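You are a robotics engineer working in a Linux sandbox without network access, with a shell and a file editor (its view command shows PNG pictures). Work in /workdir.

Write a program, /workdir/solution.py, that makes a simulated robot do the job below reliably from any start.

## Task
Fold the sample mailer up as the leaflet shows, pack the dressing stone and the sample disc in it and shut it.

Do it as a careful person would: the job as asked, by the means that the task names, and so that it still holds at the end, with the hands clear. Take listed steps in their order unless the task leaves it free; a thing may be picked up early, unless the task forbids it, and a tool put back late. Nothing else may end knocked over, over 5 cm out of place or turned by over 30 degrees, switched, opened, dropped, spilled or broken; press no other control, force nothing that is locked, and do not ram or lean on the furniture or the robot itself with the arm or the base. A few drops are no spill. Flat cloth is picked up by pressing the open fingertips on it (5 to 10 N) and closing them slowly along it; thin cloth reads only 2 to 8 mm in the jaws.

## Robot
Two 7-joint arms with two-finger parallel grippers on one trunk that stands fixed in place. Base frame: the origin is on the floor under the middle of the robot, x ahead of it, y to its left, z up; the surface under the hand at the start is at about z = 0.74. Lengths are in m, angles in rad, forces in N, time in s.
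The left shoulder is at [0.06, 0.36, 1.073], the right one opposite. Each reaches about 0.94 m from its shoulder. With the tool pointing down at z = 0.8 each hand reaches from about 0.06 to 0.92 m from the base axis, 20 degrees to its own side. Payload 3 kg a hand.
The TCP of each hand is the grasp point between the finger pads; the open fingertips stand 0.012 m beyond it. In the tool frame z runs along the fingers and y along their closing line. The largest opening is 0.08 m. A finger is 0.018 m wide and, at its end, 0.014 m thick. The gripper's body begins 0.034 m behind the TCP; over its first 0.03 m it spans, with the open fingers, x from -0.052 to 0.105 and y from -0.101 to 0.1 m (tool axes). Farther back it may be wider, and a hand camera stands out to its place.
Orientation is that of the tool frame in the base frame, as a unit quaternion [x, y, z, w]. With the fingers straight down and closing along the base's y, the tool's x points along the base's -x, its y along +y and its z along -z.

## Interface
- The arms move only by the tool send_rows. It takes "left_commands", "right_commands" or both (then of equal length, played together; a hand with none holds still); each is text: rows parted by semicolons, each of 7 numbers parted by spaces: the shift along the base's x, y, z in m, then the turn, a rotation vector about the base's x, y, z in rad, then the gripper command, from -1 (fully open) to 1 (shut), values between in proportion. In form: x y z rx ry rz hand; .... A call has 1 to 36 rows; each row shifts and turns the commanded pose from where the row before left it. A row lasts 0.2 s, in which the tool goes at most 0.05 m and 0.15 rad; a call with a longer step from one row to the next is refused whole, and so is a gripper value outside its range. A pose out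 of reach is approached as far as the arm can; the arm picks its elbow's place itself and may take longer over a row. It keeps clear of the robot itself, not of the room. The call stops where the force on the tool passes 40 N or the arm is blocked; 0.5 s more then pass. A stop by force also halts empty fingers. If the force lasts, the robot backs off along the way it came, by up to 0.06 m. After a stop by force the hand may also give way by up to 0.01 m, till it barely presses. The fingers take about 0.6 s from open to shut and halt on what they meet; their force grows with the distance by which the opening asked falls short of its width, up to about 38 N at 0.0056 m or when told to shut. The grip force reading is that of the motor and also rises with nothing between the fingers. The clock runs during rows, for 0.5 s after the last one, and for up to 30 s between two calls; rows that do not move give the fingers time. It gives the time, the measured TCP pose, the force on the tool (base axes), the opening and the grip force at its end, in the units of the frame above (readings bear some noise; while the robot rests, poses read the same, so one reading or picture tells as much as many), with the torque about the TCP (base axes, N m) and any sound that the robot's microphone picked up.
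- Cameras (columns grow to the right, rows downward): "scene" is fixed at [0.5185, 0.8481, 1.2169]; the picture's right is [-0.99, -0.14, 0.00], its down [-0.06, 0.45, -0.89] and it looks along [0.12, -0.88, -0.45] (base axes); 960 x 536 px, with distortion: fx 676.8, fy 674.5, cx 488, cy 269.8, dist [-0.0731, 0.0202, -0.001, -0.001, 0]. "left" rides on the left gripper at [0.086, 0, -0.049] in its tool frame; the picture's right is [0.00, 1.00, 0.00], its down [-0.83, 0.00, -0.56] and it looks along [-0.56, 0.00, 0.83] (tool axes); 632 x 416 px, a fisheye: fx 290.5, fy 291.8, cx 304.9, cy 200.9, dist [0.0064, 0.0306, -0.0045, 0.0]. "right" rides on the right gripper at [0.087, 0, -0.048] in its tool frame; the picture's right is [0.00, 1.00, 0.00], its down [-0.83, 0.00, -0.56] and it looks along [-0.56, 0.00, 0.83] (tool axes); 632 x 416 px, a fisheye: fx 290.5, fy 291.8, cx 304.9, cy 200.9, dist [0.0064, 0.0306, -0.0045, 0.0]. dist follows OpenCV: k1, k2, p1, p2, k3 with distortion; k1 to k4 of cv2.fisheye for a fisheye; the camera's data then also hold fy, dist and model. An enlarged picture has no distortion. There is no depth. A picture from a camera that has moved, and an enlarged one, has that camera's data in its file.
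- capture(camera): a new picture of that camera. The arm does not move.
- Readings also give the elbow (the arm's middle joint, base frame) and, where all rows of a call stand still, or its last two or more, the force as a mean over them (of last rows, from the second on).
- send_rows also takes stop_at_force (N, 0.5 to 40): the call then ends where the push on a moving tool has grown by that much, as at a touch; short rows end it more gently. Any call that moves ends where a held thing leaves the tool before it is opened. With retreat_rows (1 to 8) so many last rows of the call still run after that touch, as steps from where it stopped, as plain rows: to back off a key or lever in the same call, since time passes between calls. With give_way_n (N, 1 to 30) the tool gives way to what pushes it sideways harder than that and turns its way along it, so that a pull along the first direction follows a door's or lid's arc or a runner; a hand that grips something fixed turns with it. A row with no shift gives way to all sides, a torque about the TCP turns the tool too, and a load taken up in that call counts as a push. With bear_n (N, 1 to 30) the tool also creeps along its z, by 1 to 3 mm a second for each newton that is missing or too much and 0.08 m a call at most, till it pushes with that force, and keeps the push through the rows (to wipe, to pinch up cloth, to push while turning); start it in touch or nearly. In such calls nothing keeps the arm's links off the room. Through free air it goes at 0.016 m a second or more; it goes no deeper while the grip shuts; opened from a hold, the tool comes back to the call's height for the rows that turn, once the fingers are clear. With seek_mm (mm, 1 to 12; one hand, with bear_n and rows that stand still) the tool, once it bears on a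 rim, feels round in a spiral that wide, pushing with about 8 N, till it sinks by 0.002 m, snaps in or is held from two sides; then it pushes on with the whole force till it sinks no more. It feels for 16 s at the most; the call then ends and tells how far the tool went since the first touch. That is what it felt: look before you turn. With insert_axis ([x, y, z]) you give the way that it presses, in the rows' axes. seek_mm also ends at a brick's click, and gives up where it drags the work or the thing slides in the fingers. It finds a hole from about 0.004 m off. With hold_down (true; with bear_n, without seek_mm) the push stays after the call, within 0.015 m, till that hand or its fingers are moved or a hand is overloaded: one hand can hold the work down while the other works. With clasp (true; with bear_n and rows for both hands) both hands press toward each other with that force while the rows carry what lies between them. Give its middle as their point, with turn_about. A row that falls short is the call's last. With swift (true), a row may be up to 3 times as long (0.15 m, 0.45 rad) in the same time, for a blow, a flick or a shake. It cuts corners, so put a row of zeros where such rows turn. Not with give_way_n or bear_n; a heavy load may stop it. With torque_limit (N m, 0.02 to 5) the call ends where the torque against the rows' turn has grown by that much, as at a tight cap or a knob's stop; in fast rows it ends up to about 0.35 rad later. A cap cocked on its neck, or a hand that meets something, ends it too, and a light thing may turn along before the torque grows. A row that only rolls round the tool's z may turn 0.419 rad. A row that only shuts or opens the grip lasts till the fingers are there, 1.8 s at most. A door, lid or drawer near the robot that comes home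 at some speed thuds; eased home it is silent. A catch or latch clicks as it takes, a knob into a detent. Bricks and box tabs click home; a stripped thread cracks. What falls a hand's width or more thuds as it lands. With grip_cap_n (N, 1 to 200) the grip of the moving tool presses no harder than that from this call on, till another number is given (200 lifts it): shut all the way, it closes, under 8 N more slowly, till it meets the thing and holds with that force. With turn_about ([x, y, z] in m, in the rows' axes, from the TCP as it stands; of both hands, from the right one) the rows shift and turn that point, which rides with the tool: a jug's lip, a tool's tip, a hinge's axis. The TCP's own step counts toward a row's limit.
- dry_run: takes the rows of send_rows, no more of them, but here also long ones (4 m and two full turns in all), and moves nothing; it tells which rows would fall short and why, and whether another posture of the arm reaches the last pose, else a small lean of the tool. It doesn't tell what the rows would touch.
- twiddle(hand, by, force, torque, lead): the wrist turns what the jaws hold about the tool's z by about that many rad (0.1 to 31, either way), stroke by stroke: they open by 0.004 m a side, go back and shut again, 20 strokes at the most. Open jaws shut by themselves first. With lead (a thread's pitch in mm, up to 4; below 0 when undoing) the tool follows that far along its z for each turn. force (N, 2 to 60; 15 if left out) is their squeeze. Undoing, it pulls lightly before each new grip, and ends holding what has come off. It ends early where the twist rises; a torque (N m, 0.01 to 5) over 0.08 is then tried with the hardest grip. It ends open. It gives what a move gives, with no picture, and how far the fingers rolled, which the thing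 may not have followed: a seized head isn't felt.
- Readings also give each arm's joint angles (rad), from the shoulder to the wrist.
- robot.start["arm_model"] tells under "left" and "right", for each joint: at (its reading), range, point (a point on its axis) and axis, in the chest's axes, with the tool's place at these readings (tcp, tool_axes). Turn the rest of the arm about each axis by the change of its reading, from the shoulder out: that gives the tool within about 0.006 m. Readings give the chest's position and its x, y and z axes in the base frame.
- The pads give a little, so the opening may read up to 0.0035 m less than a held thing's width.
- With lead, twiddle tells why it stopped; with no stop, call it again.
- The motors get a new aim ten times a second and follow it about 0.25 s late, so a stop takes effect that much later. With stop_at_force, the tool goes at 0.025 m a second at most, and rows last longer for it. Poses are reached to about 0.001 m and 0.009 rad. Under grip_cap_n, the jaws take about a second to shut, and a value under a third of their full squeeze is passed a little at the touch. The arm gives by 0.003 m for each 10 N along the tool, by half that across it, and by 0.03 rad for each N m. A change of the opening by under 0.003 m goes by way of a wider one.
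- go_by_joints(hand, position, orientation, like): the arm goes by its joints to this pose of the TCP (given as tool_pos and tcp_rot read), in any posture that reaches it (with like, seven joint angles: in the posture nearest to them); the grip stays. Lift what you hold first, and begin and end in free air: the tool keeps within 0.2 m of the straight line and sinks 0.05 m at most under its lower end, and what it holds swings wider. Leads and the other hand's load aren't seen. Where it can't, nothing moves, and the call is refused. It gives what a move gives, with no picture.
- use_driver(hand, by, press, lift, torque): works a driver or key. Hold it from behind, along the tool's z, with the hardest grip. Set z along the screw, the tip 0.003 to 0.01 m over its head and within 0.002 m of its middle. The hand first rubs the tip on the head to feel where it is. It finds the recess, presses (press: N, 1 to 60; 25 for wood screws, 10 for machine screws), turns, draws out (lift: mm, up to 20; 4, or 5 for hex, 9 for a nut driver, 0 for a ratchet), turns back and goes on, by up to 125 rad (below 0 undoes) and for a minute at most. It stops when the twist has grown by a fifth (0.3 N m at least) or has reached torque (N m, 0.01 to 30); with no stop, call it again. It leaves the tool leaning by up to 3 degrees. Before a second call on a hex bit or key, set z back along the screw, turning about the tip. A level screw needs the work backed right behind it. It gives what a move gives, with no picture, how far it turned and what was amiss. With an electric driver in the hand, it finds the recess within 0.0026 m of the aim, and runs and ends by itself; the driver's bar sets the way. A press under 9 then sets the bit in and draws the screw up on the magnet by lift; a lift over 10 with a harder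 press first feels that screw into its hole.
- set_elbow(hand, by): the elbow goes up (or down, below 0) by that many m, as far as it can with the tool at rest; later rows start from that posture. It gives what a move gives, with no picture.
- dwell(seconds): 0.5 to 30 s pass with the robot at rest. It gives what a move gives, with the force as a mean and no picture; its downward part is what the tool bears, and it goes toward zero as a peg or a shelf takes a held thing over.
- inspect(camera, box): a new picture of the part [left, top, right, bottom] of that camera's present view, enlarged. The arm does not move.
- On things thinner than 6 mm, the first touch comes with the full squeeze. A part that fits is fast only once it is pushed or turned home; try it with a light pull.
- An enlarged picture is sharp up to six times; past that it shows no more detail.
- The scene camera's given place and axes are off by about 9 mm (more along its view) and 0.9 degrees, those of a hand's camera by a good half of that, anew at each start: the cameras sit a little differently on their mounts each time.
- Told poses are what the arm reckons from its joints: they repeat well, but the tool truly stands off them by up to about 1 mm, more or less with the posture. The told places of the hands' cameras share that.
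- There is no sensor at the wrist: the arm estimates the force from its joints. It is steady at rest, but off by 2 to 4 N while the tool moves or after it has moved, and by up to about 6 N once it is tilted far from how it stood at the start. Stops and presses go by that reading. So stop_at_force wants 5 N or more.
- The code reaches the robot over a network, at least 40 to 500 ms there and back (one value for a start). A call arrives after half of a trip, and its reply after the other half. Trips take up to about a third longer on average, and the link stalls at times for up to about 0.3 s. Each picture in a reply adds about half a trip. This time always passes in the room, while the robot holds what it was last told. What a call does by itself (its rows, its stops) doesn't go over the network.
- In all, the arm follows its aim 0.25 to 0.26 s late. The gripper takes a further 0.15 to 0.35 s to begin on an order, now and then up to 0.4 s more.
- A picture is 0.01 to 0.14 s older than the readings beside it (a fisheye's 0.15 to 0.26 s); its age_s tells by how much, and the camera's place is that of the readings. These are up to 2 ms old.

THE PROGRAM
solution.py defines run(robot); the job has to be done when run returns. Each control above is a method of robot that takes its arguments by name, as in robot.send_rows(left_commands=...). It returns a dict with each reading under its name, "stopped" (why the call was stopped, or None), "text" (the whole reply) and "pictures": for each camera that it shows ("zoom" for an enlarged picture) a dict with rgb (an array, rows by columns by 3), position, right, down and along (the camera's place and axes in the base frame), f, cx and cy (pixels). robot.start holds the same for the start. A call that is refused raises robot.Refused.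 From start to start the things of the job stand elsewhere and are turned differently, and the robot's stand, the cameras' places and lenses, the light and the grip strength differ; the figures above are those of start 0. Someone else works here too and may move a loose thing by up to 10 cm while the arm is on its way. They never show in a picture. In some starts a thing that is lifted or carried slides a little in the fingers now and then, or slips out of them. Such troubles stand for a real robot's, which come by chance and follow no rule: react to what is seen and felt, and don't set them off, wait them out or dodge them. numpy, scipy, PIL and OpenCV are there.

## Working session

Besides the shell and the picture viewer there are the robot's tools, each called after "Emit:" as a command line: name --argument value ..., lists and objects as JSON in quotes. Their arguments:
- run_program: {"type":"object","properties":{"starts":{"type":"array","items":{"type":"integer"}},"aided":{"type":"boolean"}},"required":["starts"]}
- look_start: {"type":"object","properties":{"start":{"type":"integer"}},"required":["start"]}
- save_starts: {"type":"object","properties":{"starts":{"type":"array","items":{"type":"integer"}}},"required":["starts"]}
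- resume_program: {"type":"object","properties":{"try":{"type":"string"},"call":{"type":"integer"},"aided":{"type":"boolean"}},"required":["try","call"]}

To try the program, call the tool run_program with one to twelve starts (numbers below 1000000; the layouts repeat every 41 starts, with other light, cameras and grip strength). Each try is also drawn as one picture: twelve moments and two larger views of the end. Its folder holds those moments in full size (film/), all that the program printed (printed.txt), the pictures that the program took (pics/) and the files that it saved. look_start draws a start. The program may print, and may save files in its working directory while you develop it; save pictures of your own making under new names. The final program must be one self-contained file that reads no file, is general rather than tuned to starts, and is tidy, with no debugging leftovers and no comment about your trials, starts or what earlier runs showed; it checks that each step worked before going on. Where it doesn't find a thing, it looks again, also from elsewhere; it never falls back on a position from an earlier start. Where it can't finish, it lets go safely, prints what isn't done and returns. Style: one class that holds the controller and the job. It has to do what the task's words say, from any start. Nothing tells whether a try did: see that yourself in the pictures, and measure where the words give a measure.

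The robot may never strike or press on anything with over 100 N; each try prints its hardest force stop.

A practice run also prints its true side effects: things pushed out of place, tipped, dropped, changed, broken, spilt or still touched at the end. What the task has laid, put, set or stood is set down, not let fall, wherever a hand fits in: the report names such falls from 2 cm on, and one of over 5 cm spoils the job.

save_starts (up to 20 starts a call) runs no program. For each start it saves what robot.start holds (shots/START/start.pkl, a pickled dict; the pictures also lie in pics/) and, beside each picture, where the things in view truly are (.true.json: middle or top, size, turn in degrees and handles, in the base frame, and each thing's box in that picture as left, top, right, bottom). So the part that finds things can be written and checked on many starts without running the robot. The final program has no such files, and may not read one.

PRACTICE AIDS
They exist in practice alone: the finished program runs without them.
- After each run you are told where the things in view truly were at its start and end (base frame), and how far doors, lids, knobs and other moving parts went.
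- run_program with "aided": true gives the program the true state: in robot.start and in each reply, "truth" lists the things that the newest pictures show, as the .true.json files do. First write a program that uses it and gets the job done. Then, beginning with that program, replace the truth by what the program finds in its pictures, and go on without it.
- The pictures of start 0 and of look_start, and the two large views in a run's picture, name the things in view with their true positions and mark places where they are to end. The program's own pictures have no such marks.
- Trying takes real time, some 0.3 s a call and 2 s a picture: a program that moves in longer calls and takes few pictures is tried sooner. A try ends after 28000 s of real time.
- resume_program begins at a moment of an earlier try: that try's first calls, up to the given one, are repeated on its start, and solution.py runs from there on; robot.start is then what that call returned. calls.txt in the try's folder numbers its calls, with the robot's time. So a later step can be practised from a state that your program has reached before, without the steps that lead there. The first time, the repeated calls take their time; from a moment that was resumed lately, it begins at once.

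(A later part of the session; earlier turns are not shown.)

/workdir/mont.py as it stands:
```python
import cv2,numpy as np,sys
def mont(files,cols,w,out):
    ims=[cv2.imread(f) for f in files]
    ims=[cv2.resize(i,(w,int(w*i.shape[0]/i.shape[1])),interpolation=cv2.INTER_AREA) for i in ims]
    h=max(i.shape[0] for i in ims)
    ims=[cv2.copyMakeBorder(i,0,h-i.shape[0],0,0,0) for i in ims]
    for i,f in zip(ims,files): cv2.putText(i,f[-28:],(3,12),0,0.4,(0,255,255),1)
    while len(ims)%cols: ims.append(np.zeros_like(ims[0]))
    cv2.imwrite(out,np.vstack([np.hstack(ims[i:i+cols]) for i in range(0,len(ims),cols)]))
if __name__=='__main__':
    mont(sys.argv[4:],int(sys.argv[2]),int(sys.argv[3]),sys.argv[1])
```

```bash
cd /workdir && ls && cat src/a_head.py src/b_motion.py
```

```text
__pycache__
dev
dump.py
geo.py
last.sh
m.jpg
m2.jpg
mk.sh
mont.py
pics
runs
shots
solution.py
src
start0
"""Folds the sample mailer, packs the dressing stone and the sample disc, and shuts it.

Lengths are in mm and angles in degrees; heights count from the table.
The mailer frame has its origin under the middle of the floor panel, u along its long side
and v toward the lid. A hand pose is [x, y, z, heading, lean x, lean y, opening]: the TCP, the
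side that the hand camera is on, and how far the wrist leans over toward x and y.
"""
import itertools

import cv2
import numpy as np
from scipy.spatial.transform import Rotation

RAD = np.pi / 180
X, Y, Z = np.eye(3)
TABLE = 740.0
HANDS = ("left", "right")
OUTWARD = {"left": 90.0, "right": -90.0}
OTHER = {"left": "right", "right": "left"}
OPEN = 80.0
TIP = 12.0
PAD = 13.5
PAD_CORNERS = np.array([(x, y, z) for x, z in ((-8, 7), (8, 7), (-9, 6), (9, 6), (-9, -11), (9, -11))
                        for y in (-PAD / 2, PAD / 2)])


class Unfinished(Exception):
    """A step of the job could not be done."""


def vec(*values):
    return np.array(values, float)


def cos(angle):
    return np.cos(angle * RAD)


def sin(angle):
    return np.sin(angle * RAD)


def wrap(angle, middle=0.0, span=360.0):
    return (angle - middle + span / 2) % span - span / 2 + middle


def turn(axis, angle):
    return cv2.Rodrigues(np.asarray(axis, float) * (angle * RAD))[0]


def tool_axes(heading, lean_x, lean_y):
    upright = vec((cos(heading), sin(heading), 0), (sin(heading), -cos(heading), 0), (0, 0, -1))
    return turn((-lean_y, lean_x, 0), 1) @ upright


def tool_angles(axes):
    up = -axes[:, 2]
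    side = np.hypot(up[0], up[1]) + 1e-12
    lean_x, lean_y = up[:2] / side * np.arctan2(side, up[2]) / RAD
    camera = turn((lean_y, -lean_x, 0), 1) @ axes[:, 0]
    return np.arctan2(camera[1], camera[0]) / RAD, lean_x, lean_y


def blend(table, key):
    """The row of a table that lies at this value of its first column, without that column."""
    table = np.array(table, float)
    return np.array([np.interp(key, table[:, 0], column) for column in table.T[1:]])


def steps(first, last, size):
    return np.linspace(first, last, int(np.ceil(abs(last - first) / size)) + 1)


def cut_panels():
    """name -> (parent, a point of the crease, the crease's axis, outline) of the flat blank."""
    panels = {}

    def add(name, parent, crease, outward, outline):
        outline = cv2.convexHull(np.float32(outline))[:, 0]
        panels[name] = (parent, vec(*crease, 1.5), np.cross(vec(*outward, 0), Z),
                        np.c_[outline, np.full(len(outline), 1.5)])

    def both(half):
        return half + [(-u, v) for u, v in half]

    add("floor", None, (0, 0), (1, 0), both([(93.3, -54), (93.3, 54)]))
    add("front", "floor", (0, -54), (0, -1), both([(90, -114.4), (90, -54)]))
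    add("back", "floor", (0, 54), (0, 1), both([(90, 54), (90, 115)]))
    add("lid", "back", (0, 115), (0, 1), both([(82, 115), (82, 219.6)]))
    add("tuck", "lid", (0, 219.6), (0, 1),
        both([(79.5, 219.6), (79.5, 254), (77, 264), (69.5, 271.5), (59.5, 274)]))
    ear = ((0, 2.5), (49.3, 6.5), (49.3, 43), (24, 57), (0, 58.5))
    wing = ((0, 3.5), (9, 4.5), (19, 9), (28, 16), (38, 26), (46, 36), (53, 47), (53, 82), (3, 99), (0, 99))
    for s in (1, -1):
        for wall, f in (("front", -1), ("back", 1)):
            add((wall + " ear", s), wall, (s * 90, f * 84.5), (s, 0),
                [(s * (90 + out), f * (54 + up)) for out, up in ear])
        for name, parent, rim in (("outer", "floor", ((93.3, 55), (154.3, 55))),
                                  ("top", ("outer", s), ((154.3, 51), (161.1, 51))),
                                  ("inner", ("top", s), ((161.1, 51), (219.3, 48)))):
            add((name, s), parent, (s * rim[0][0], 0), (s, 0),
                [(s * u, f * v) for u, v in rim for f in (1, -1)])
        add(("wing", s), "lid", (s * 82, 166.3), (s, 0), [(s * (82 + out), 115 + up) for out, up in wing])
    return panels


PANELS = cut_panels()


def fold(angles):
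    """name -> (rotation, shift) that takes a panel from the flat blank to its folded place."""
    placed = {None: (np.eye(3), np.zeros(3))}
    for name, (parent, crease, axis, _) in PANELS.items():
        rotation, shift = placed[parent]
        bend = turn(axis, angles.get(name, 0.0))
        placed[name] = (rotation @ bend, shift + rotation @ (crease - bend @ crease))
    del placed[None]
    return placed


def outlines(angles):
    """name -> the corners of the folded panel, in the mailer frame."""
    return {name: PANELS[name][3] @ rotation.T + shift for name, (rotation, shift) in fold(angles).items()}


class MailerJob:
    """The controller of both arms and the job that they do."""

    def __init__(self, robot):
        self.robot = robot
        self.reading = robot.start
        self.aim = {hand: self.measured(hand) for hand in HANDS}
        self.origin = np.zeros(3)
        self.yaw = 0.0
        self.angles = dict.fromkeys(PANELS, 0.0)
        self.side = 1
        self.heard = ""

    # ------------------------------------------------------------------ moving

    def measured(self, hand):
        heading, lean_x, lean_y = tool_angles(Rotation.from_quat(self.reading[hand + "_tcp_rot"]).as_matrix())
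        place = 1000 * np.array(self.reading[hand + "_tool_pos"]) - TABLE * Z
        return vec(*place, wrap(heading, OUTWARD[hand]), lean_x, lean_y, 1000 * self.reading[hand + "_width"])

    def rows_through(self, hand, poses, step):
        """One pose for each row on the way through these poses, at most step apart."""
        rows, last = [], self.aim[hand]
        for pose in np.array(poses, float).reshape(-1, 7):
            pose[3] = wrap(pose[3], OUTWARD[hand])
            swing = np.linalg.norm((pose - last)[3:6]) if np.hypot(*last[4:6]) < 1 else np.abs(pose - last)[3:6].sum()
            count = max(1, int(np.ceil(max(np.linalg.norm((pose - last)[:3]) / step, swing / 7.5) - 1e-6)))
            rows += [np.r_[row[:6], pose[6]] for row in np.linspace(last, pose, count + 1)[1:]]
            last = pose
        return rows

    def move(self, paths, step=45.0, **options):
        """Takes each hand through its poses, both at once. Tells whether they got there."""
        rows = {hand: self.rows_through(hand, poses, step) for hand, poses in paths.items()}
        count = max(map(len, rows.values()))
        for first in range(0, count, 36):
            commands = {}
            for hand, poses in rows.items():
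                lines = []
                for index in range(first, min(count, first + 36)):
                    last, pose = self.aim[hand], poses[min(index, len(poses) - 1)].copy()
                    pose[:3] = last[:3] + np.round(pose[:3] - last[:3], 1)
                    swing = Rotation.from_matrix(tool_axes(*pose[3:6]) @ tool_axes(*last[3:6]).T).as_rotvec()
                    grip = np.clip(1 - 2 * pose[6] / OPEN, -1, 1)
                    lines.append(" ".join("%.6f" % n for n in (*(pose - last)[:3] / 1000, *swing, grip)))
                    self.aim[hand] = pose
                commands[hand + "_commands"] = "; ".join(lines)
            self.reading = self.robot.send_rows(**commands, **options)
            self.heard += self.reading["text"]
            short = any(np.abs(self.measured(hand) - self.aim[hand])[:6].max() > 12 for hand in rows)
            if self.reading["stopped"] or short:
                for hand in HANDS:
                    self.aim[hand][:6] = self.measured(hand)[:6]
                return False
        return True

    def fly(self, poses, height=None):
        """Takes hands up, by default well above the mailer, across, and down to their poses."""
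        height = height or 70 + max(corners[:, 2].max() for corners in outlines(self.angles).values())
        paths = {}
        for hand, pose in poses.items():
            up, over = self.aim[hand].copy(), np.array(pose, float)
            up[2], over[2] = max(up[2], height), max(over[2], height)
            paths[hand] = [up] * int(up[2] > self.aim[hand][2]) + [over] * int(over[2] > pose[2]) + [pose]
        return self.move(paths)

    def shifted(self, hand, by=(0, 0, 0), back=0.0, width=None):
        """The hand's pose, shifted in the base frame and drawn back along its fingers."""
        pose = self.aim[hand].copy()
        pose[:3] += vec(*by) - back * tool_axes(*pose[3:6])[:, 2]
        pose[6] = pose[6] if width is None else width
        return pose

    def grip(self, hand, width, **options):
        self.move({hand: self.shifted(hand, width=width)}, **options)
        return self.measured(hand)[6]

    def wait(self, seconds):
        self.reading = self.robot.dwell(seconds=seconds)

    def at(self, point, tool, width, spot=(0, 0, TIP)):
        """The pose that puts a spot of the tool on a point of the mailer frame.

        Everything is given as for the mailer's right side, and is mirrored when self.side is -1.
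        """
        place = (vec(*point) - tool_axes(*tool) @ vec(*spot)) * (self.side, 1, 1)
        heading = tool[0] if self.side > 0 else 180 - tool[0]
        to_base = turn(Z, self.yaw)
        lean = to_base @ (self.side * tool[1], tool[2], 0)
        return vec(*(self.origin + to_base @ place), heading + self.yaw, *lean[:2], width)

    def against(self, point, normal, tool, finger, width=OPEN):
        """The pose that lays one finger's pad against a face, over this point of it."""
        reach = (PAD_CORNERS @ tool_axes(*tool).T @ -vec(*normal)).max()
        return self.at(vec(*point) + reach * vec(*normal), tool, width, (0, finger * (width + PAD) / 2, TIP - 7))

    def behind(self, panel, flat, angles, tool, finger, width=OPEN):
        """The pose that lays a pad against the outside of a panel, at a point of the flat blank."""
        rotation, shift = fold(angles)[panel]
        return self.against(rotation @ vec(*flat, 0) + shift, -rotation[:, 2], tool, finger, width)

    def settle(self, poses):
        """Lowers hands gently on to poses that lie a little under what they meet."""
        heights = (22, 14, 9, 6.5, 5, 3.7, 2.4, 1.2, 0)
        return self.move({hand: [pose + vec(0, 0, h, 0, 0, 0, 0) for h in heights] for hand, pose in poses.items()})

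    def land(self, poses, height=None):
        above = {hand: pose + vec(0, 0, 35, 0, 0, 0, 0) for hand, pose in poses.items()}
        return self.fly(above, height) and self.settle(poses)


    def give(self, hand):
        """How far something keeps the hand from its aim."""
        return (self.measured(hand) - self.aim[hand])[:3]

    def bear_down(self, hand, sag=8.0):
        """Presses a landed hand down until its arm gives by this much."""
        return self.move({hand: self.shifted(hand, (0, 0, np.clip(self.give(hand)[2] - sag, -6, 3)))}, step=1.2)

    def reach_in(self, hand, pose, height=None, back=55.0):
        """Flies to behind a pose and goes the last stretch along the fingers."""
        start = pose - back * np.r_[tool_axes(*pose[3:6])[:, 2], 0, 0, 0, 0]
        return self.fly({hand: start}, height) and self.move({hand: pose}, step=20)

    def feel(self, hand, poses):
        """Goes slowly along poses in a line till something resists.

        Returns how far before the first pose that was, or None if nothing was there.
        """
        way_back = (poses[0] - poses[-1])[:3] / np.linalg.norm((poses[0] - poses[-1])[:3])
        for pose in poses:
            self.move({hand: pose}, step=1.5)
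            if self.give(hand) @ way_back > 1.4:
                return (self.measured(hand) - poses[0])[:3] @ way_back
        return None
```

```bash
cd /workdir && cat src/d_fold.py src/e_items.py && cat mk.sh dev/hook.py
```

```text
    # ------------------------------------------------------------------ folding

    def prise(self, hand, tip, length):
        """Takes a panel's edge up by friction until it stays off the table, so that a fingertip fits under it.

        tip(out, z) is the pose with the landed fingertip that far out from the crease and that high.
        Returns how much farther out than expected the edge was felt, and the table's height.
        """
        table = self.give(hand)[2] - 1.5
        outward = (tip(1, 0) - tip(0, 0))[:3]

        def feel(z, outs):
            for out in outs:
                self.move({hand: tip(out, table + z)}, step=1.5)
                if self.give(hand) @ outward > 1.4:
                    return out + self.give(hand) @ outward

        edge = length + 3
        for _ in range(4):
            self.move({hand: [tip(edge + 4, table + z) for z in (3, 1.2)]}, step=3)
            edge = feel(1.2, edge - vec(6, 10, 14))
            self.note("edge table %.1f felt %.1f" % (table, edge - length))
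            seat = [tip(edge + out, table + z) for out, z in ((-2, 0), (-2, -1.2), (-2, -2.4), (-3.5, -2), (-4.5, 0))]
            lift = [tip(edge - length + (length - 4.5) * cos(a), table + (length - 4.5) * sin(a))
                    for a in (1, 2.5, 5, *steps(8, 38, 450 / length))]
            self.move({hand: seat + lift})
            self.note("up")
            self.move({hand: [tip(edge - length + (length + 6) * cos(a), table + 6 + length * sin(a)) for a in (33, 20, 8, 0)]})
            self.note("released")
            raised = feel(6, edge - 0.02 * length - vec(4.5, 8))
            self.note("probe %s" % raised)
            if raised:
                return raised - 0.98 * length, table

    def raise_front(self):
        """Lifts the front wall by its edge and presses it well past upright, so that it stays up."""
        worker = "right" if cos(self.yaw) > 0 else "left"
        holder = OTHER[worker]
        self.side = -1 if worker == "right" else 1

        def tip(out, z, lean=1.5):
            return self.at((45, -54 - out, z), (180, 0, lean), OPEN, (0, OPEN / 2 + PAD, TIP))

        def push(angle):
            radius, lean = blend([(0, 55, 1.5), (30, 53, 1.5), (90, 51, 1.5), (140, 50, -12)], angle)
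            return tip(felt - 1 + radius * cos(angle) + 1.5 * sin(angle), table + 2.5 + radius * sin(angle), lean)

        self.land({holder: self.against((168, 0, -1.5), Z, (0, 25, 0), 0), worker: tip(67.4, -1.5)})
        self.bear_down(holder)
        felt, table = self.prise(worker, tip, 60.4)
        self.move({worker: [push(a) for a in steps(6, 40, 6)]})
        self.note("40")
        self.move({worker: [push(a) for a in (*steps(45, 125, 8), *steps(129, 144, 3))]})
        self.note("over")
        self.wait(10)
        self.move({worker: [push(a) for a in steps(135, 68, 8)]})
        self.move({hand: self.shifted(hand, (0, 0, 100)) for hand in HANDS})
        self.note("free")

    def pinch_front(self, hand, u, lean=0.0):
        """Takes the front wall between the fingers, with the camera toward the mailer's left."""
        tool = (180, -lean, 0)
        v = -54 - 25 * cos(self.angles["front"])
        self.fly({hand: self.at((u, v, 50), tool, 50, (0, 0, 50))})
        self.move({hand: self.at((u, v, 50), tool, 50, (0, 0, 0))}, step=15)
        self.grip(hand, 0)
        self.origin += turn(Z, self.yaw) @ (0, v + 54, 0)

    def drag(self, hand, place, yaw):
        """Slides the pinched mailer over the table to a new place and heading."""
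        start, path = self.aim[hand].copy(), []
        swing = wrap(yaw - self.yaw)
        shift = vec(*place, 0) - self.origin
        for part in steps(0, 1, 1 / max(abs(swing) / 5, np.linalg.norm(shift) / 15, 1)):
            tcp = self.origin + part * shift + turn(Z, part * swing) @ (start[:3] - self.origin)
            lean = turn(Z, part * swing) @ (*start[4:6], 0)
            path.append(vec(*(tcp + 3 * Z), start[3] + part * swing, *lean[:2], 0))
        self.move({hand: path + [path[-1] - vec(0, 0, 3, 0, 0, 0, 0)]})
        self.origin, self.yaw = vec(*place, 0), yaw

    def let_go(self, hand):
        self.grip(hand, 40)
        self.move({hand: self.shifted(hand, back=60)}, step=25)

    def rest(self, *hands):
        return self.fly({hand: vec(450, 330 * np.sign(OUTWARD[hand]), 290, OUTWARD[hand] * 1.5, 0, 0, OPEN)
                         for hand in hands})

    def in_corner(self, corner, place, yaw, slack, height):
        """The pose with the shut fingertips in an inner corner of the flat blank."""
        u, v, way_u, way_v = corner
        stand_off = vec(7 * abs(cos(yaw)) + PAD * abs(sin(yaw)), 7 * abs(sin(yaw)) + PAD * abs(cos(yaw))) + slack
        spot = turn(Z, yaw) @ (u + way_u * stand_off[0], v + way_v * stand_off[1], 0)
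        return vec(*(place + spot[:2]), height + TIP, 180, 0, 0, 0)

    def lay_across(self):
        """Slides the flat blank between two fingertips till its lid points to the left or right."""
        plans = []
        for goal, s, far, order in itertools.product((0, 180), (1, -1), ((139.3, 55), (79.5, 216)), (1, -1)):
            swing = wrap(goal - self.yaw)
            shift = self.bench - self.origin[:2]
            parts = steps(0, 1, 8 / (8 + np.linalg.norm(shift) + 3.5 * abs(swing)))
            way = [(self.origin[:2] + part * shift, self.yaw + part * swing) for part in parts]
            corners = dict(zip(HANDS[::order], ((s * 139.3, -55, s, -1), (-s * far[0], far[1], -s, 1))))
            tips = {hand: np.array([self.in_corner(corners[hand], *stage, 0, 0)[:2] for stage in way])
                    for hand in HANDS}
            stretch = max(np.linalg.norm(tips[hand] - (60, 4 * OUTWARD[hand]), axis=1).max() for hand in HANDS)
            apart = (tips["left"] - tips["right"])[:, 1].min()
            plans.append((min(790 - stretch, (apart - 120) / 2, 50) - abs(swing) / 10, way, corners))
        margin, way, corners = max(plans, key=lambda plan: plan[0])
        self.note("plan %.0f %s" % (margin, corners))
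        self.land({hand: self.in_corner(corners[hand], *way[0], 6, -1.5) for hand in HANDS})
        skim = {hand: self.measured(hand)[2] - TIP + 1.3 for hand in HANDS}
        self.note("skim %s" % skim)
        self.move({hand: [self.in_corner(corners[hand], *way[0], slack, skim[hand]) for slack in (6, 6, 1.5)]
                   for hand in HANDS}, step=3)
        for i in range(0, len(way), 12):
            self.move({hand: [self.in_corner(corners[hand], *stage, 1.5, skim[hand]) for stage in way[i:i + 12]] for hand in HANDS})
            self.origin, self.yaw = vec(*way[i:i + 12][-1][0], 0), way[i:i + 12][-1][1]
            self.note("slid %s" % np.array([self.measured(h)[2] - self.aim[h][2] for h in HANDS]))
        self.move({hand: [self.in_corner(corners[hand], *way[-1], 6, z) for z in (4, 40, 80)] for hand in HANDS})

    def raise_back(self):
        """Lifts the lid, presses the back wall well past upright, and bends the lid back meanwhile."""
        worker = "left" if cos(self.yaw) > 0 else "right"
        holder = OTHER[worker]
        self.side = -1 if worker == "left" else 1

        def tip(out, z, lean=-1.5):
            return self.at((45, 115 + out, z), (90, 0, lean), 0, (-9, 0, TIP))

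        def push(angle):
            radius = np.interp(angle, (100, 130), (64, 51))
            return self.at((45, 54 + felt + radius * cos(angle) + 2 * sin(angle), 1.5 + radius * sin(angle) - 2 * cos(angle)),
                           (90, 0, 45), 0)

        def open_lid(bend):
            rotation, shift = fold({"back": 139, "lid": bend})["tuck"]
            return self.at(rotation @ (35, 258, 3) + shift + felt * Y, (270, 0, np.interp(bend, (25, 42), (-60, -40))), 0, (-9, 0, TIP))

        self.land({holder: self.against((168, 0, -1.5), Z, (0, 25, 0), 0), worker: tip(166, -1.5)})
        self.bear_down(holder)
        felt, table = self.prise(worker, tip, 159)
        arc = [(3, 152, -1.5), (15, 152, -1.5), (30, 151, 8), (45, 148, 35), (60, 144, 50), (92, 115, 50)]
        for part in (steps(4, 15, 3), steps(17, 30, 3), steps(32, 45, 3), steps(48, 92, 6)):
            self.move({worker: [tip(felt + r * cos(a), table + r * sin(a), lean) for a in part for r, lean in [blend(arc, a)]]})
            self.note("lift")
        felt -= 2
        for p in ((-4, 56, 50), (-3, 30, 40), (-2, 14, 30)):
            self.move({worker: tip(felt + p[0], *p[1:])}, step=12)
            self.note("in")
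        for p in ((-5, 27, 34), (-14, 42, 39), (-25, 55, 43), (-37, 64.5, 45)):
            self.move({worker: tip(felt + p[0], *p[1:])}, step=6)
            self.note("up")
        self.move({worker: [push(a) for a in steps(68, 100, 7)]})
        self.note("100", True)
        self.move({worker: [push(a) for a in (*steps(105, 125, 5), *steps(129, 144, 3))]})
        self.note("141", True)
        self.move({holder: self.shifted(holder, back=60)}, step=20)
        self.fly({holder: open_lid(42) - np.r_[turn(Z, self.yaw) @ (0, 35, 0), 0, 0, 0, 0]}, 130)
        self.note("front of tuck")
        self.move({holder: [open_lid(b) for b in steps(42, -54, 5)]})
        self.note("lid back", True)
        self.wait(6)
        self.move({holder: [self.at((35, -110, 225), (270, 0, -60), 0)]}, step=20)
        self.move({worker: [push(a) for a in steps(135, 85, 7)] + [tip(-5, 62, 52), tip(105, 90, 52)]}, step=20)
        self.note("free", True)

    def fold_ear(self, hand, wall, leans=(84,) * 4):
        """Sweeps an ear inward, far past square, so that it stays about square."""
        sweep = {"back": [(-25, 41, 345, 44, 6), (15, 41, 330, 40, 0), (40, 41, 315, 35, 0), (65, 40, 300, 35, -5),
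                          (95, 39, 285, 33, -10), (125, 38, 275, 33, -8), (160, 37, 270, 33, -8)],
                 "front": [(-25, 39, 265, 40, -8), (160, 37, 272, 35, 12)]}[wall]

        def push(angle):
            radius, *tool = blend(sweep, angle)
            ear = (wall + " ear", 1)
            angles = {"front": 90, "back": np.interp(angle, (0, 40, 90, 160), leans), ear: angle}
            return self.behind(ear, (90 + radius, 84 if wall == "back" else -84), angles, tool, -1)

        self.reach_in(hand, push(-25), 110 if wall == "front" else None)
        self.note("at ear")
        for part in (steps(-15, 90, 10), steps(100, 140, 8), steps(144, 162, 4)):
            self.move({hand: [push(a) for a in part]})
            self.note("ear")
        self.wait(6)
        self.move({hand: [push(a) for a in steps(150, 72, 12)]})
        self.move({hand: self.shifted(hand, (0, 0, 20), back=45)}, step=25)
        self.note("ear free")

    def brace(self, hand):
        """Pinches the front wall with the hand's body lying on the left ears, which rights the back wall."""
        def pose(v, z, width=72):
            return self.at((-43.5, v - 54, z + 35.4), (180, -40, 0), width)

        self.fly({hand: pose(27, 45)})
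        self.move({hand: [pose(27, z) for z in (25, 14, 8, 5, 3, 1.5, 0, -1)]})
        self.note("on ear")
        self.move({hand: pose(0, -1.5)}, step=3)
        self.note("drawn")
        self.grip(hand, 0)
        self.bear_down(hand)
        self.note("braced", True)

    def roll_side(self, hand):
        """Raises a side flap, curls it over the ears, and squeezes it till its tabs click home."""
        width = 34

        def tip(out, z, lean=0.0):
            return self.at((93.3 + out, -28, z), (270, lean, 0), width, (0, width / 2 + PAD, TIP))

        def astride(u, z, lean, opening):
            return self.at((u, -28, z), (270, lean, 0), opening)

        holder = OTHER[hand]
        down = self.shifted(holder, self.give(holder) * Z - 1.5 * Z)
        self.fly({hand: tip(145, 6)}, 90)
        self.move({holder: down + vec(0, 0, 26, 0, 0, 0, 0)}, step=6)
        self.note("lifted")
        self.move({hand: tip(134, 4)})
        edge = self.feel(hand, [tip(out, 4) for out in (126, 122, 118)])
        self.note("felt %s" % edge)
        self.move({hand: tip(122 + edge, 4), holder: [down + vec(0, 0, h, 0, 0, 0, 0) for h in (24, 19, 13, 8, 5, 3, 1.5, 0)]})
        self.bear_down(holder)
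        self.note("set down")
        arc = [(0, 122 + edge, 0), (30, 122 + edge, 0), (90, 119, 18)]
        for part in (steps(3, 30, 4), steps(36, 89, 7)):
            self.move({hand: [tip(r * cos(a), 1.5 + r * sin(a), lean) for a in part for r, lean in [blend(arc, a)]]})
            self.note("up")
        for part in (steps(92, 125, 5), steps(132, 163, 7)):
            self.move({hand: [tip(r * cos(a), 62.5 + r * sin(a), 18) for a in part for r in [np.interp(a, (90, 163), (57, 42))]]})
            self.note("curl")
        for p in ((81, 59, 17, width), (79.5, 45, 10, width), (79, 30, 0, width), (84, 30, 0, width), (87, 30, 0, 22), (90, 30, 0, 22), (90, 30, 0, 0)):
            self.move({hand: astride(*p)}, step=4)
            self.note("down")
        self.wait(1)
        self.grip(hand, 26)
        self.move({hand: self.shifted(hand, back=60)}, step=25)
        self.note("side free", True)

    # ------------------------------------------------------------------ the stone and the disc

    def park(self, spots):
        hands = {"stone": "right", "disc": "left"}
        wide = {"stone": 56, "disc": OPEN}
        grasp = {hands[n]: vec(*self.items[n][:2], TIP + 5, wrap(self.items[n][2], 1.5 * OUTWARD[hands[n]], 180) if n == "stone" else 180, 0, 0, wide[n]) for n in spots}
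        self.fly({h: p + vec(0, 0, 30, 0, 0, 0, 0) for h, p in grasp.items()})
        self.move(grasp, step=12)
        self.move({h: self.shifted(h, width=0) for h in grasp})
        self.note("items held")
        self.fly({hands[n]: vec(*spots[n], TIP + 25, 1.5 * OUTWARD[hands[n]], 0, 0, 0) for n in spots}, 70)
        self.move({h: self.shifted(h, (0, 0, -19)) for h in grasp}, step=6)
        self.move({hands[n]: self.shifted(hands[n], width=wide[n]) for n in spots})
        self.move({h: self.shifted(h, (0, 0, 90)) for h in grasp})

#!/bin/bash
# usage: mk.sh <<< "python body using j"
cd /workdir; (cat src/*.py dev/hook.py; echo "def run(robot):"; echo "    j=Dev(Spy(robot))"; echo "    try:"; sed 's/^/        /'; echo "    except Unfinished as e: log('UNFINISHED',e)") > solution.py; python3 -m py_compile solution.py
import json,pickle,builtins
np.set_printoptions(precision=1,suppress=True,linewidth=200)
def log(*a):
    with open('log.txt','a') as f: builtins.print(*a,file=f)
NAMES={'front wall':'front','back wall':'back','lid':'lid','tuck flap':'tuck'}
for s_,w_ in((1,'right'),(-1,'left')):
    for a_,b_ in(('front ear',)*2,('back ear',)*2,('outer wall','outer'),('wall top','top'),('inner wall','inner'),('lid wing','wing')): NAMES[w_+' '+a_]=(b_,s_)
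def short(n): return n if isinstance(n,str) else 'RL'[n[1]<0]+''.join(w[0] for w in n[0].split())
class Spy:
    def __init__(s,r): s.r=r; s.start=r.start; s.Refused=r.Refused; s.T={}; s.q={}; s.n=0; s.seen={}; s.take(r.start)
    def take(s,r):
        if r.get('truth'):
            s.fresh={t['name'].replace('sample mailer ','').replace('sample ',''):t for t in r['truth']}; s.T.update(s.fresh)
            for n,t in s.fresh.items():
                if n in NAMES: s.q[NAMES[n]]=t['now']; s.seen[NAMES[n]]=s.n
    def __getattr__(s,name):
        def call(**kw):
            r=getattr(s.r,name)(**kw); s.n+=1; s.take(r)
            if name=='send_rows':
                ex=[l[:230] for l in r['text'].split('\n') if not l.startswith(('left_','right_','chest','t:','left joints','right joints','stops so'))]
                if ex: log('TEXT #%d'%s.n,ex)
            return r
        return call
def proj(cam,P):
    P=np.asarray(P,float)-np.asarray(cam['position']); z=P@cam['along']; return cam['f']*(P@cam['right'])/z+cam['cx'],cam['f']*(P@cam['down'])/z+cam['cy']
class Dev(MailerJob):
    scam=None
    def truth(s):
        T=fold(s.robot.q); a=[];b=[]
        for n,t in s.robot.fresh.items():
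            if n in NAMES: R,d=T[NAMES[n]]; a.append(R@PANELS[NAMES[n]][1]+d); b.append(t['pivot'])
            if n=='mailer': a.append((0,0,0)); b.append(t['centre'])
        if len(a)<3: return None
        a=np.array(a)[:,:2]@(1,1j); b=1000*np.array(b)[:,:2]@(1,1j); r=((b-b.mean())*np.conj(a-a.mean())).sum(); r/=abs(r); o=b.mean()-r*a.mean()
        return vec(o.real,o.imag,0),np.angle(r)/RAD
    strict=True
    def move(s,*a,**k):
        ok=MailerJob.move(s,*a,**k)
        if not ok and s.strict: s.note('STOP',True); raise Unfinished('dev stop')
        return ok
    def tlook(s,*a,**k):
        t=s.truth()
        if t: s.origin,s.yaw=t
        else: log('NO TRUTH')
        s.angles.update(s.robot.q)
    def note(s,tag,pic=False):
        o=f"#{s.robot.n} {tag} t={s.reading['t']:.0f} "+' '.join(f"{short(n)}{'=' if s.robot.seen[n]==s.robot.n else '~'}{s.robot.q[n]:.0f}" for n in PANELS if abs(s.robot.q.get(n,0))>1.5 and n not in getattr(s,'quiet',()))
        t=s.truth() if s.robot.T else None
        if t: o+=f" d={(turn(Z,-s.yaw)@(t[0]-s.origin))[:2]} {wrap(t[1]-s.yaw):.1f} tilt{s.robot.T['mailer']['tilt']}"
        for h in HANDS:
            F=turn(Z,-s.yaw)@s.reading[h+'_ft_force']
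            if np.linalg.norm(F)>5: o+=f" |{h[0]} e={turn(Z,-s.yaw)@(s.measured(h)-s.aim[h])[:3]} F={np.round(F).astype(int)}"
            if abs(s.measured(h)[6]-s.aim[h][6])>1: o+=f" {h[0]}w={s.measured(h)[6]:.1f}"
        log(o)
        if pic and PICS:
            if s.scam is None: s.scam=(s.robot.start.get('pictures') or {}).get('scene') or s.robot.capture(camera='scene')['pictures']['scene']
            P=(s.origin+(0,0,TABLE+70))/1000; u=proj(s.scam,P); k=s.scam['f']*0.3/np.linalg.norm(P-s.scam['position'])
            s.robot.inspect(camera='scene',box=[int(max(0,u[0]-k)),int(max(0,u[1]-k*.56)),int(min(960,u[0]+k)),int(min(536,u[1]+k*.56))])
PICS=True
def titems(j): j.items={k:vec(*(1000*np.array(j.robot.T[n]['centre'][:2])),j.robot.T[n]['yaw']) for k,n in(('stone','dressing stone'),('disc','disc')) if n in j.robot.T}
```

```bash
cd /workdir; cat last.sh; cat dev/off.py
```

```text
#!/bin/bash
# usage: last.sh npics cols width
cd /workdir; date +%T; d=$(ls -d runs/* | tail -1); echo $d; cat $d/log.txt 2>/dev/null; tail -5 $d/printed.txt
[ -n "$1" ] && python3 mont.py m.jpg ${2:-2} ${3:-700} $(ls $d/pics/*.png | tail -$1)
"offline: j = job in mailer frame (origin 0, yaw 0); gap(pose,angles) clearance per hand part"
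import sys,glob; sys.path.insert(0,'dev')
import model as M
exec(''.join(open(f).read() for f in sorted(glob.glob('src/*.py'))))
np.set_printoptions(precision=1,suppress=True,linewidth=200)
j=MailerJob.__new__(MailerJob); j.origin=np.zeros(3); j.yaw=0; j.side=1; j.angles=dict.fromkeys(PANELS,0.)
M.PAD=M.prism([(-8,0),(8,0),(9,1),(-9,1),(9,18),(-9,18)],0,13.5)
PN=['body','block','cam','bracket','wrist','knob']
def sh(n): return n if isinstance(n,str) else 'RL'[n[1]<0]+''.join(w[0] for w in n[0].split())
def hnd(pose): return pose[:3],tool_axes(*pose[3:6]),pose[6]
def gap(pose,q,lim=8,skip=()):
    p,R,o=hnd(pose); out=[]
    for n in M.PAN:
        if n in skip: continue
        Q=(M.cloud(q,[n])-p)@R
        for nm,(v,e) in zip(PN,M.BODY): out.append((M.sdf(e,Q).min(),nm,sh(n)))
        for f in(1,-1):
            F=Q*vec(1,f,1)-vec(0,o/2,0); out.append((M.sdf(M.FIN[1],F).min(),'fin%+d'%f,sh(n))); out.append((M.sdf(M.PAD[1],F).min(),'pad%+d'%f,sh(n)))
    out.append((min(v[:,2].min() for v in M.verts(p,R,o)),'any','table'))
    return ' '.join('%s/%s:%.0f'%(a,b,d) for d,a,b in sorted(out) if d<lim)
def apart(a,b): return min(M.clear(*hnd(a),M.skin(*hnd(b))),M.clear(*hnd(b),M.skin(*hnd(a))))
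def pic(q,poses,name='m.jpg'): cv2.imwrite(name,M.draw(q,[hnd(p) for p in poses]))
```

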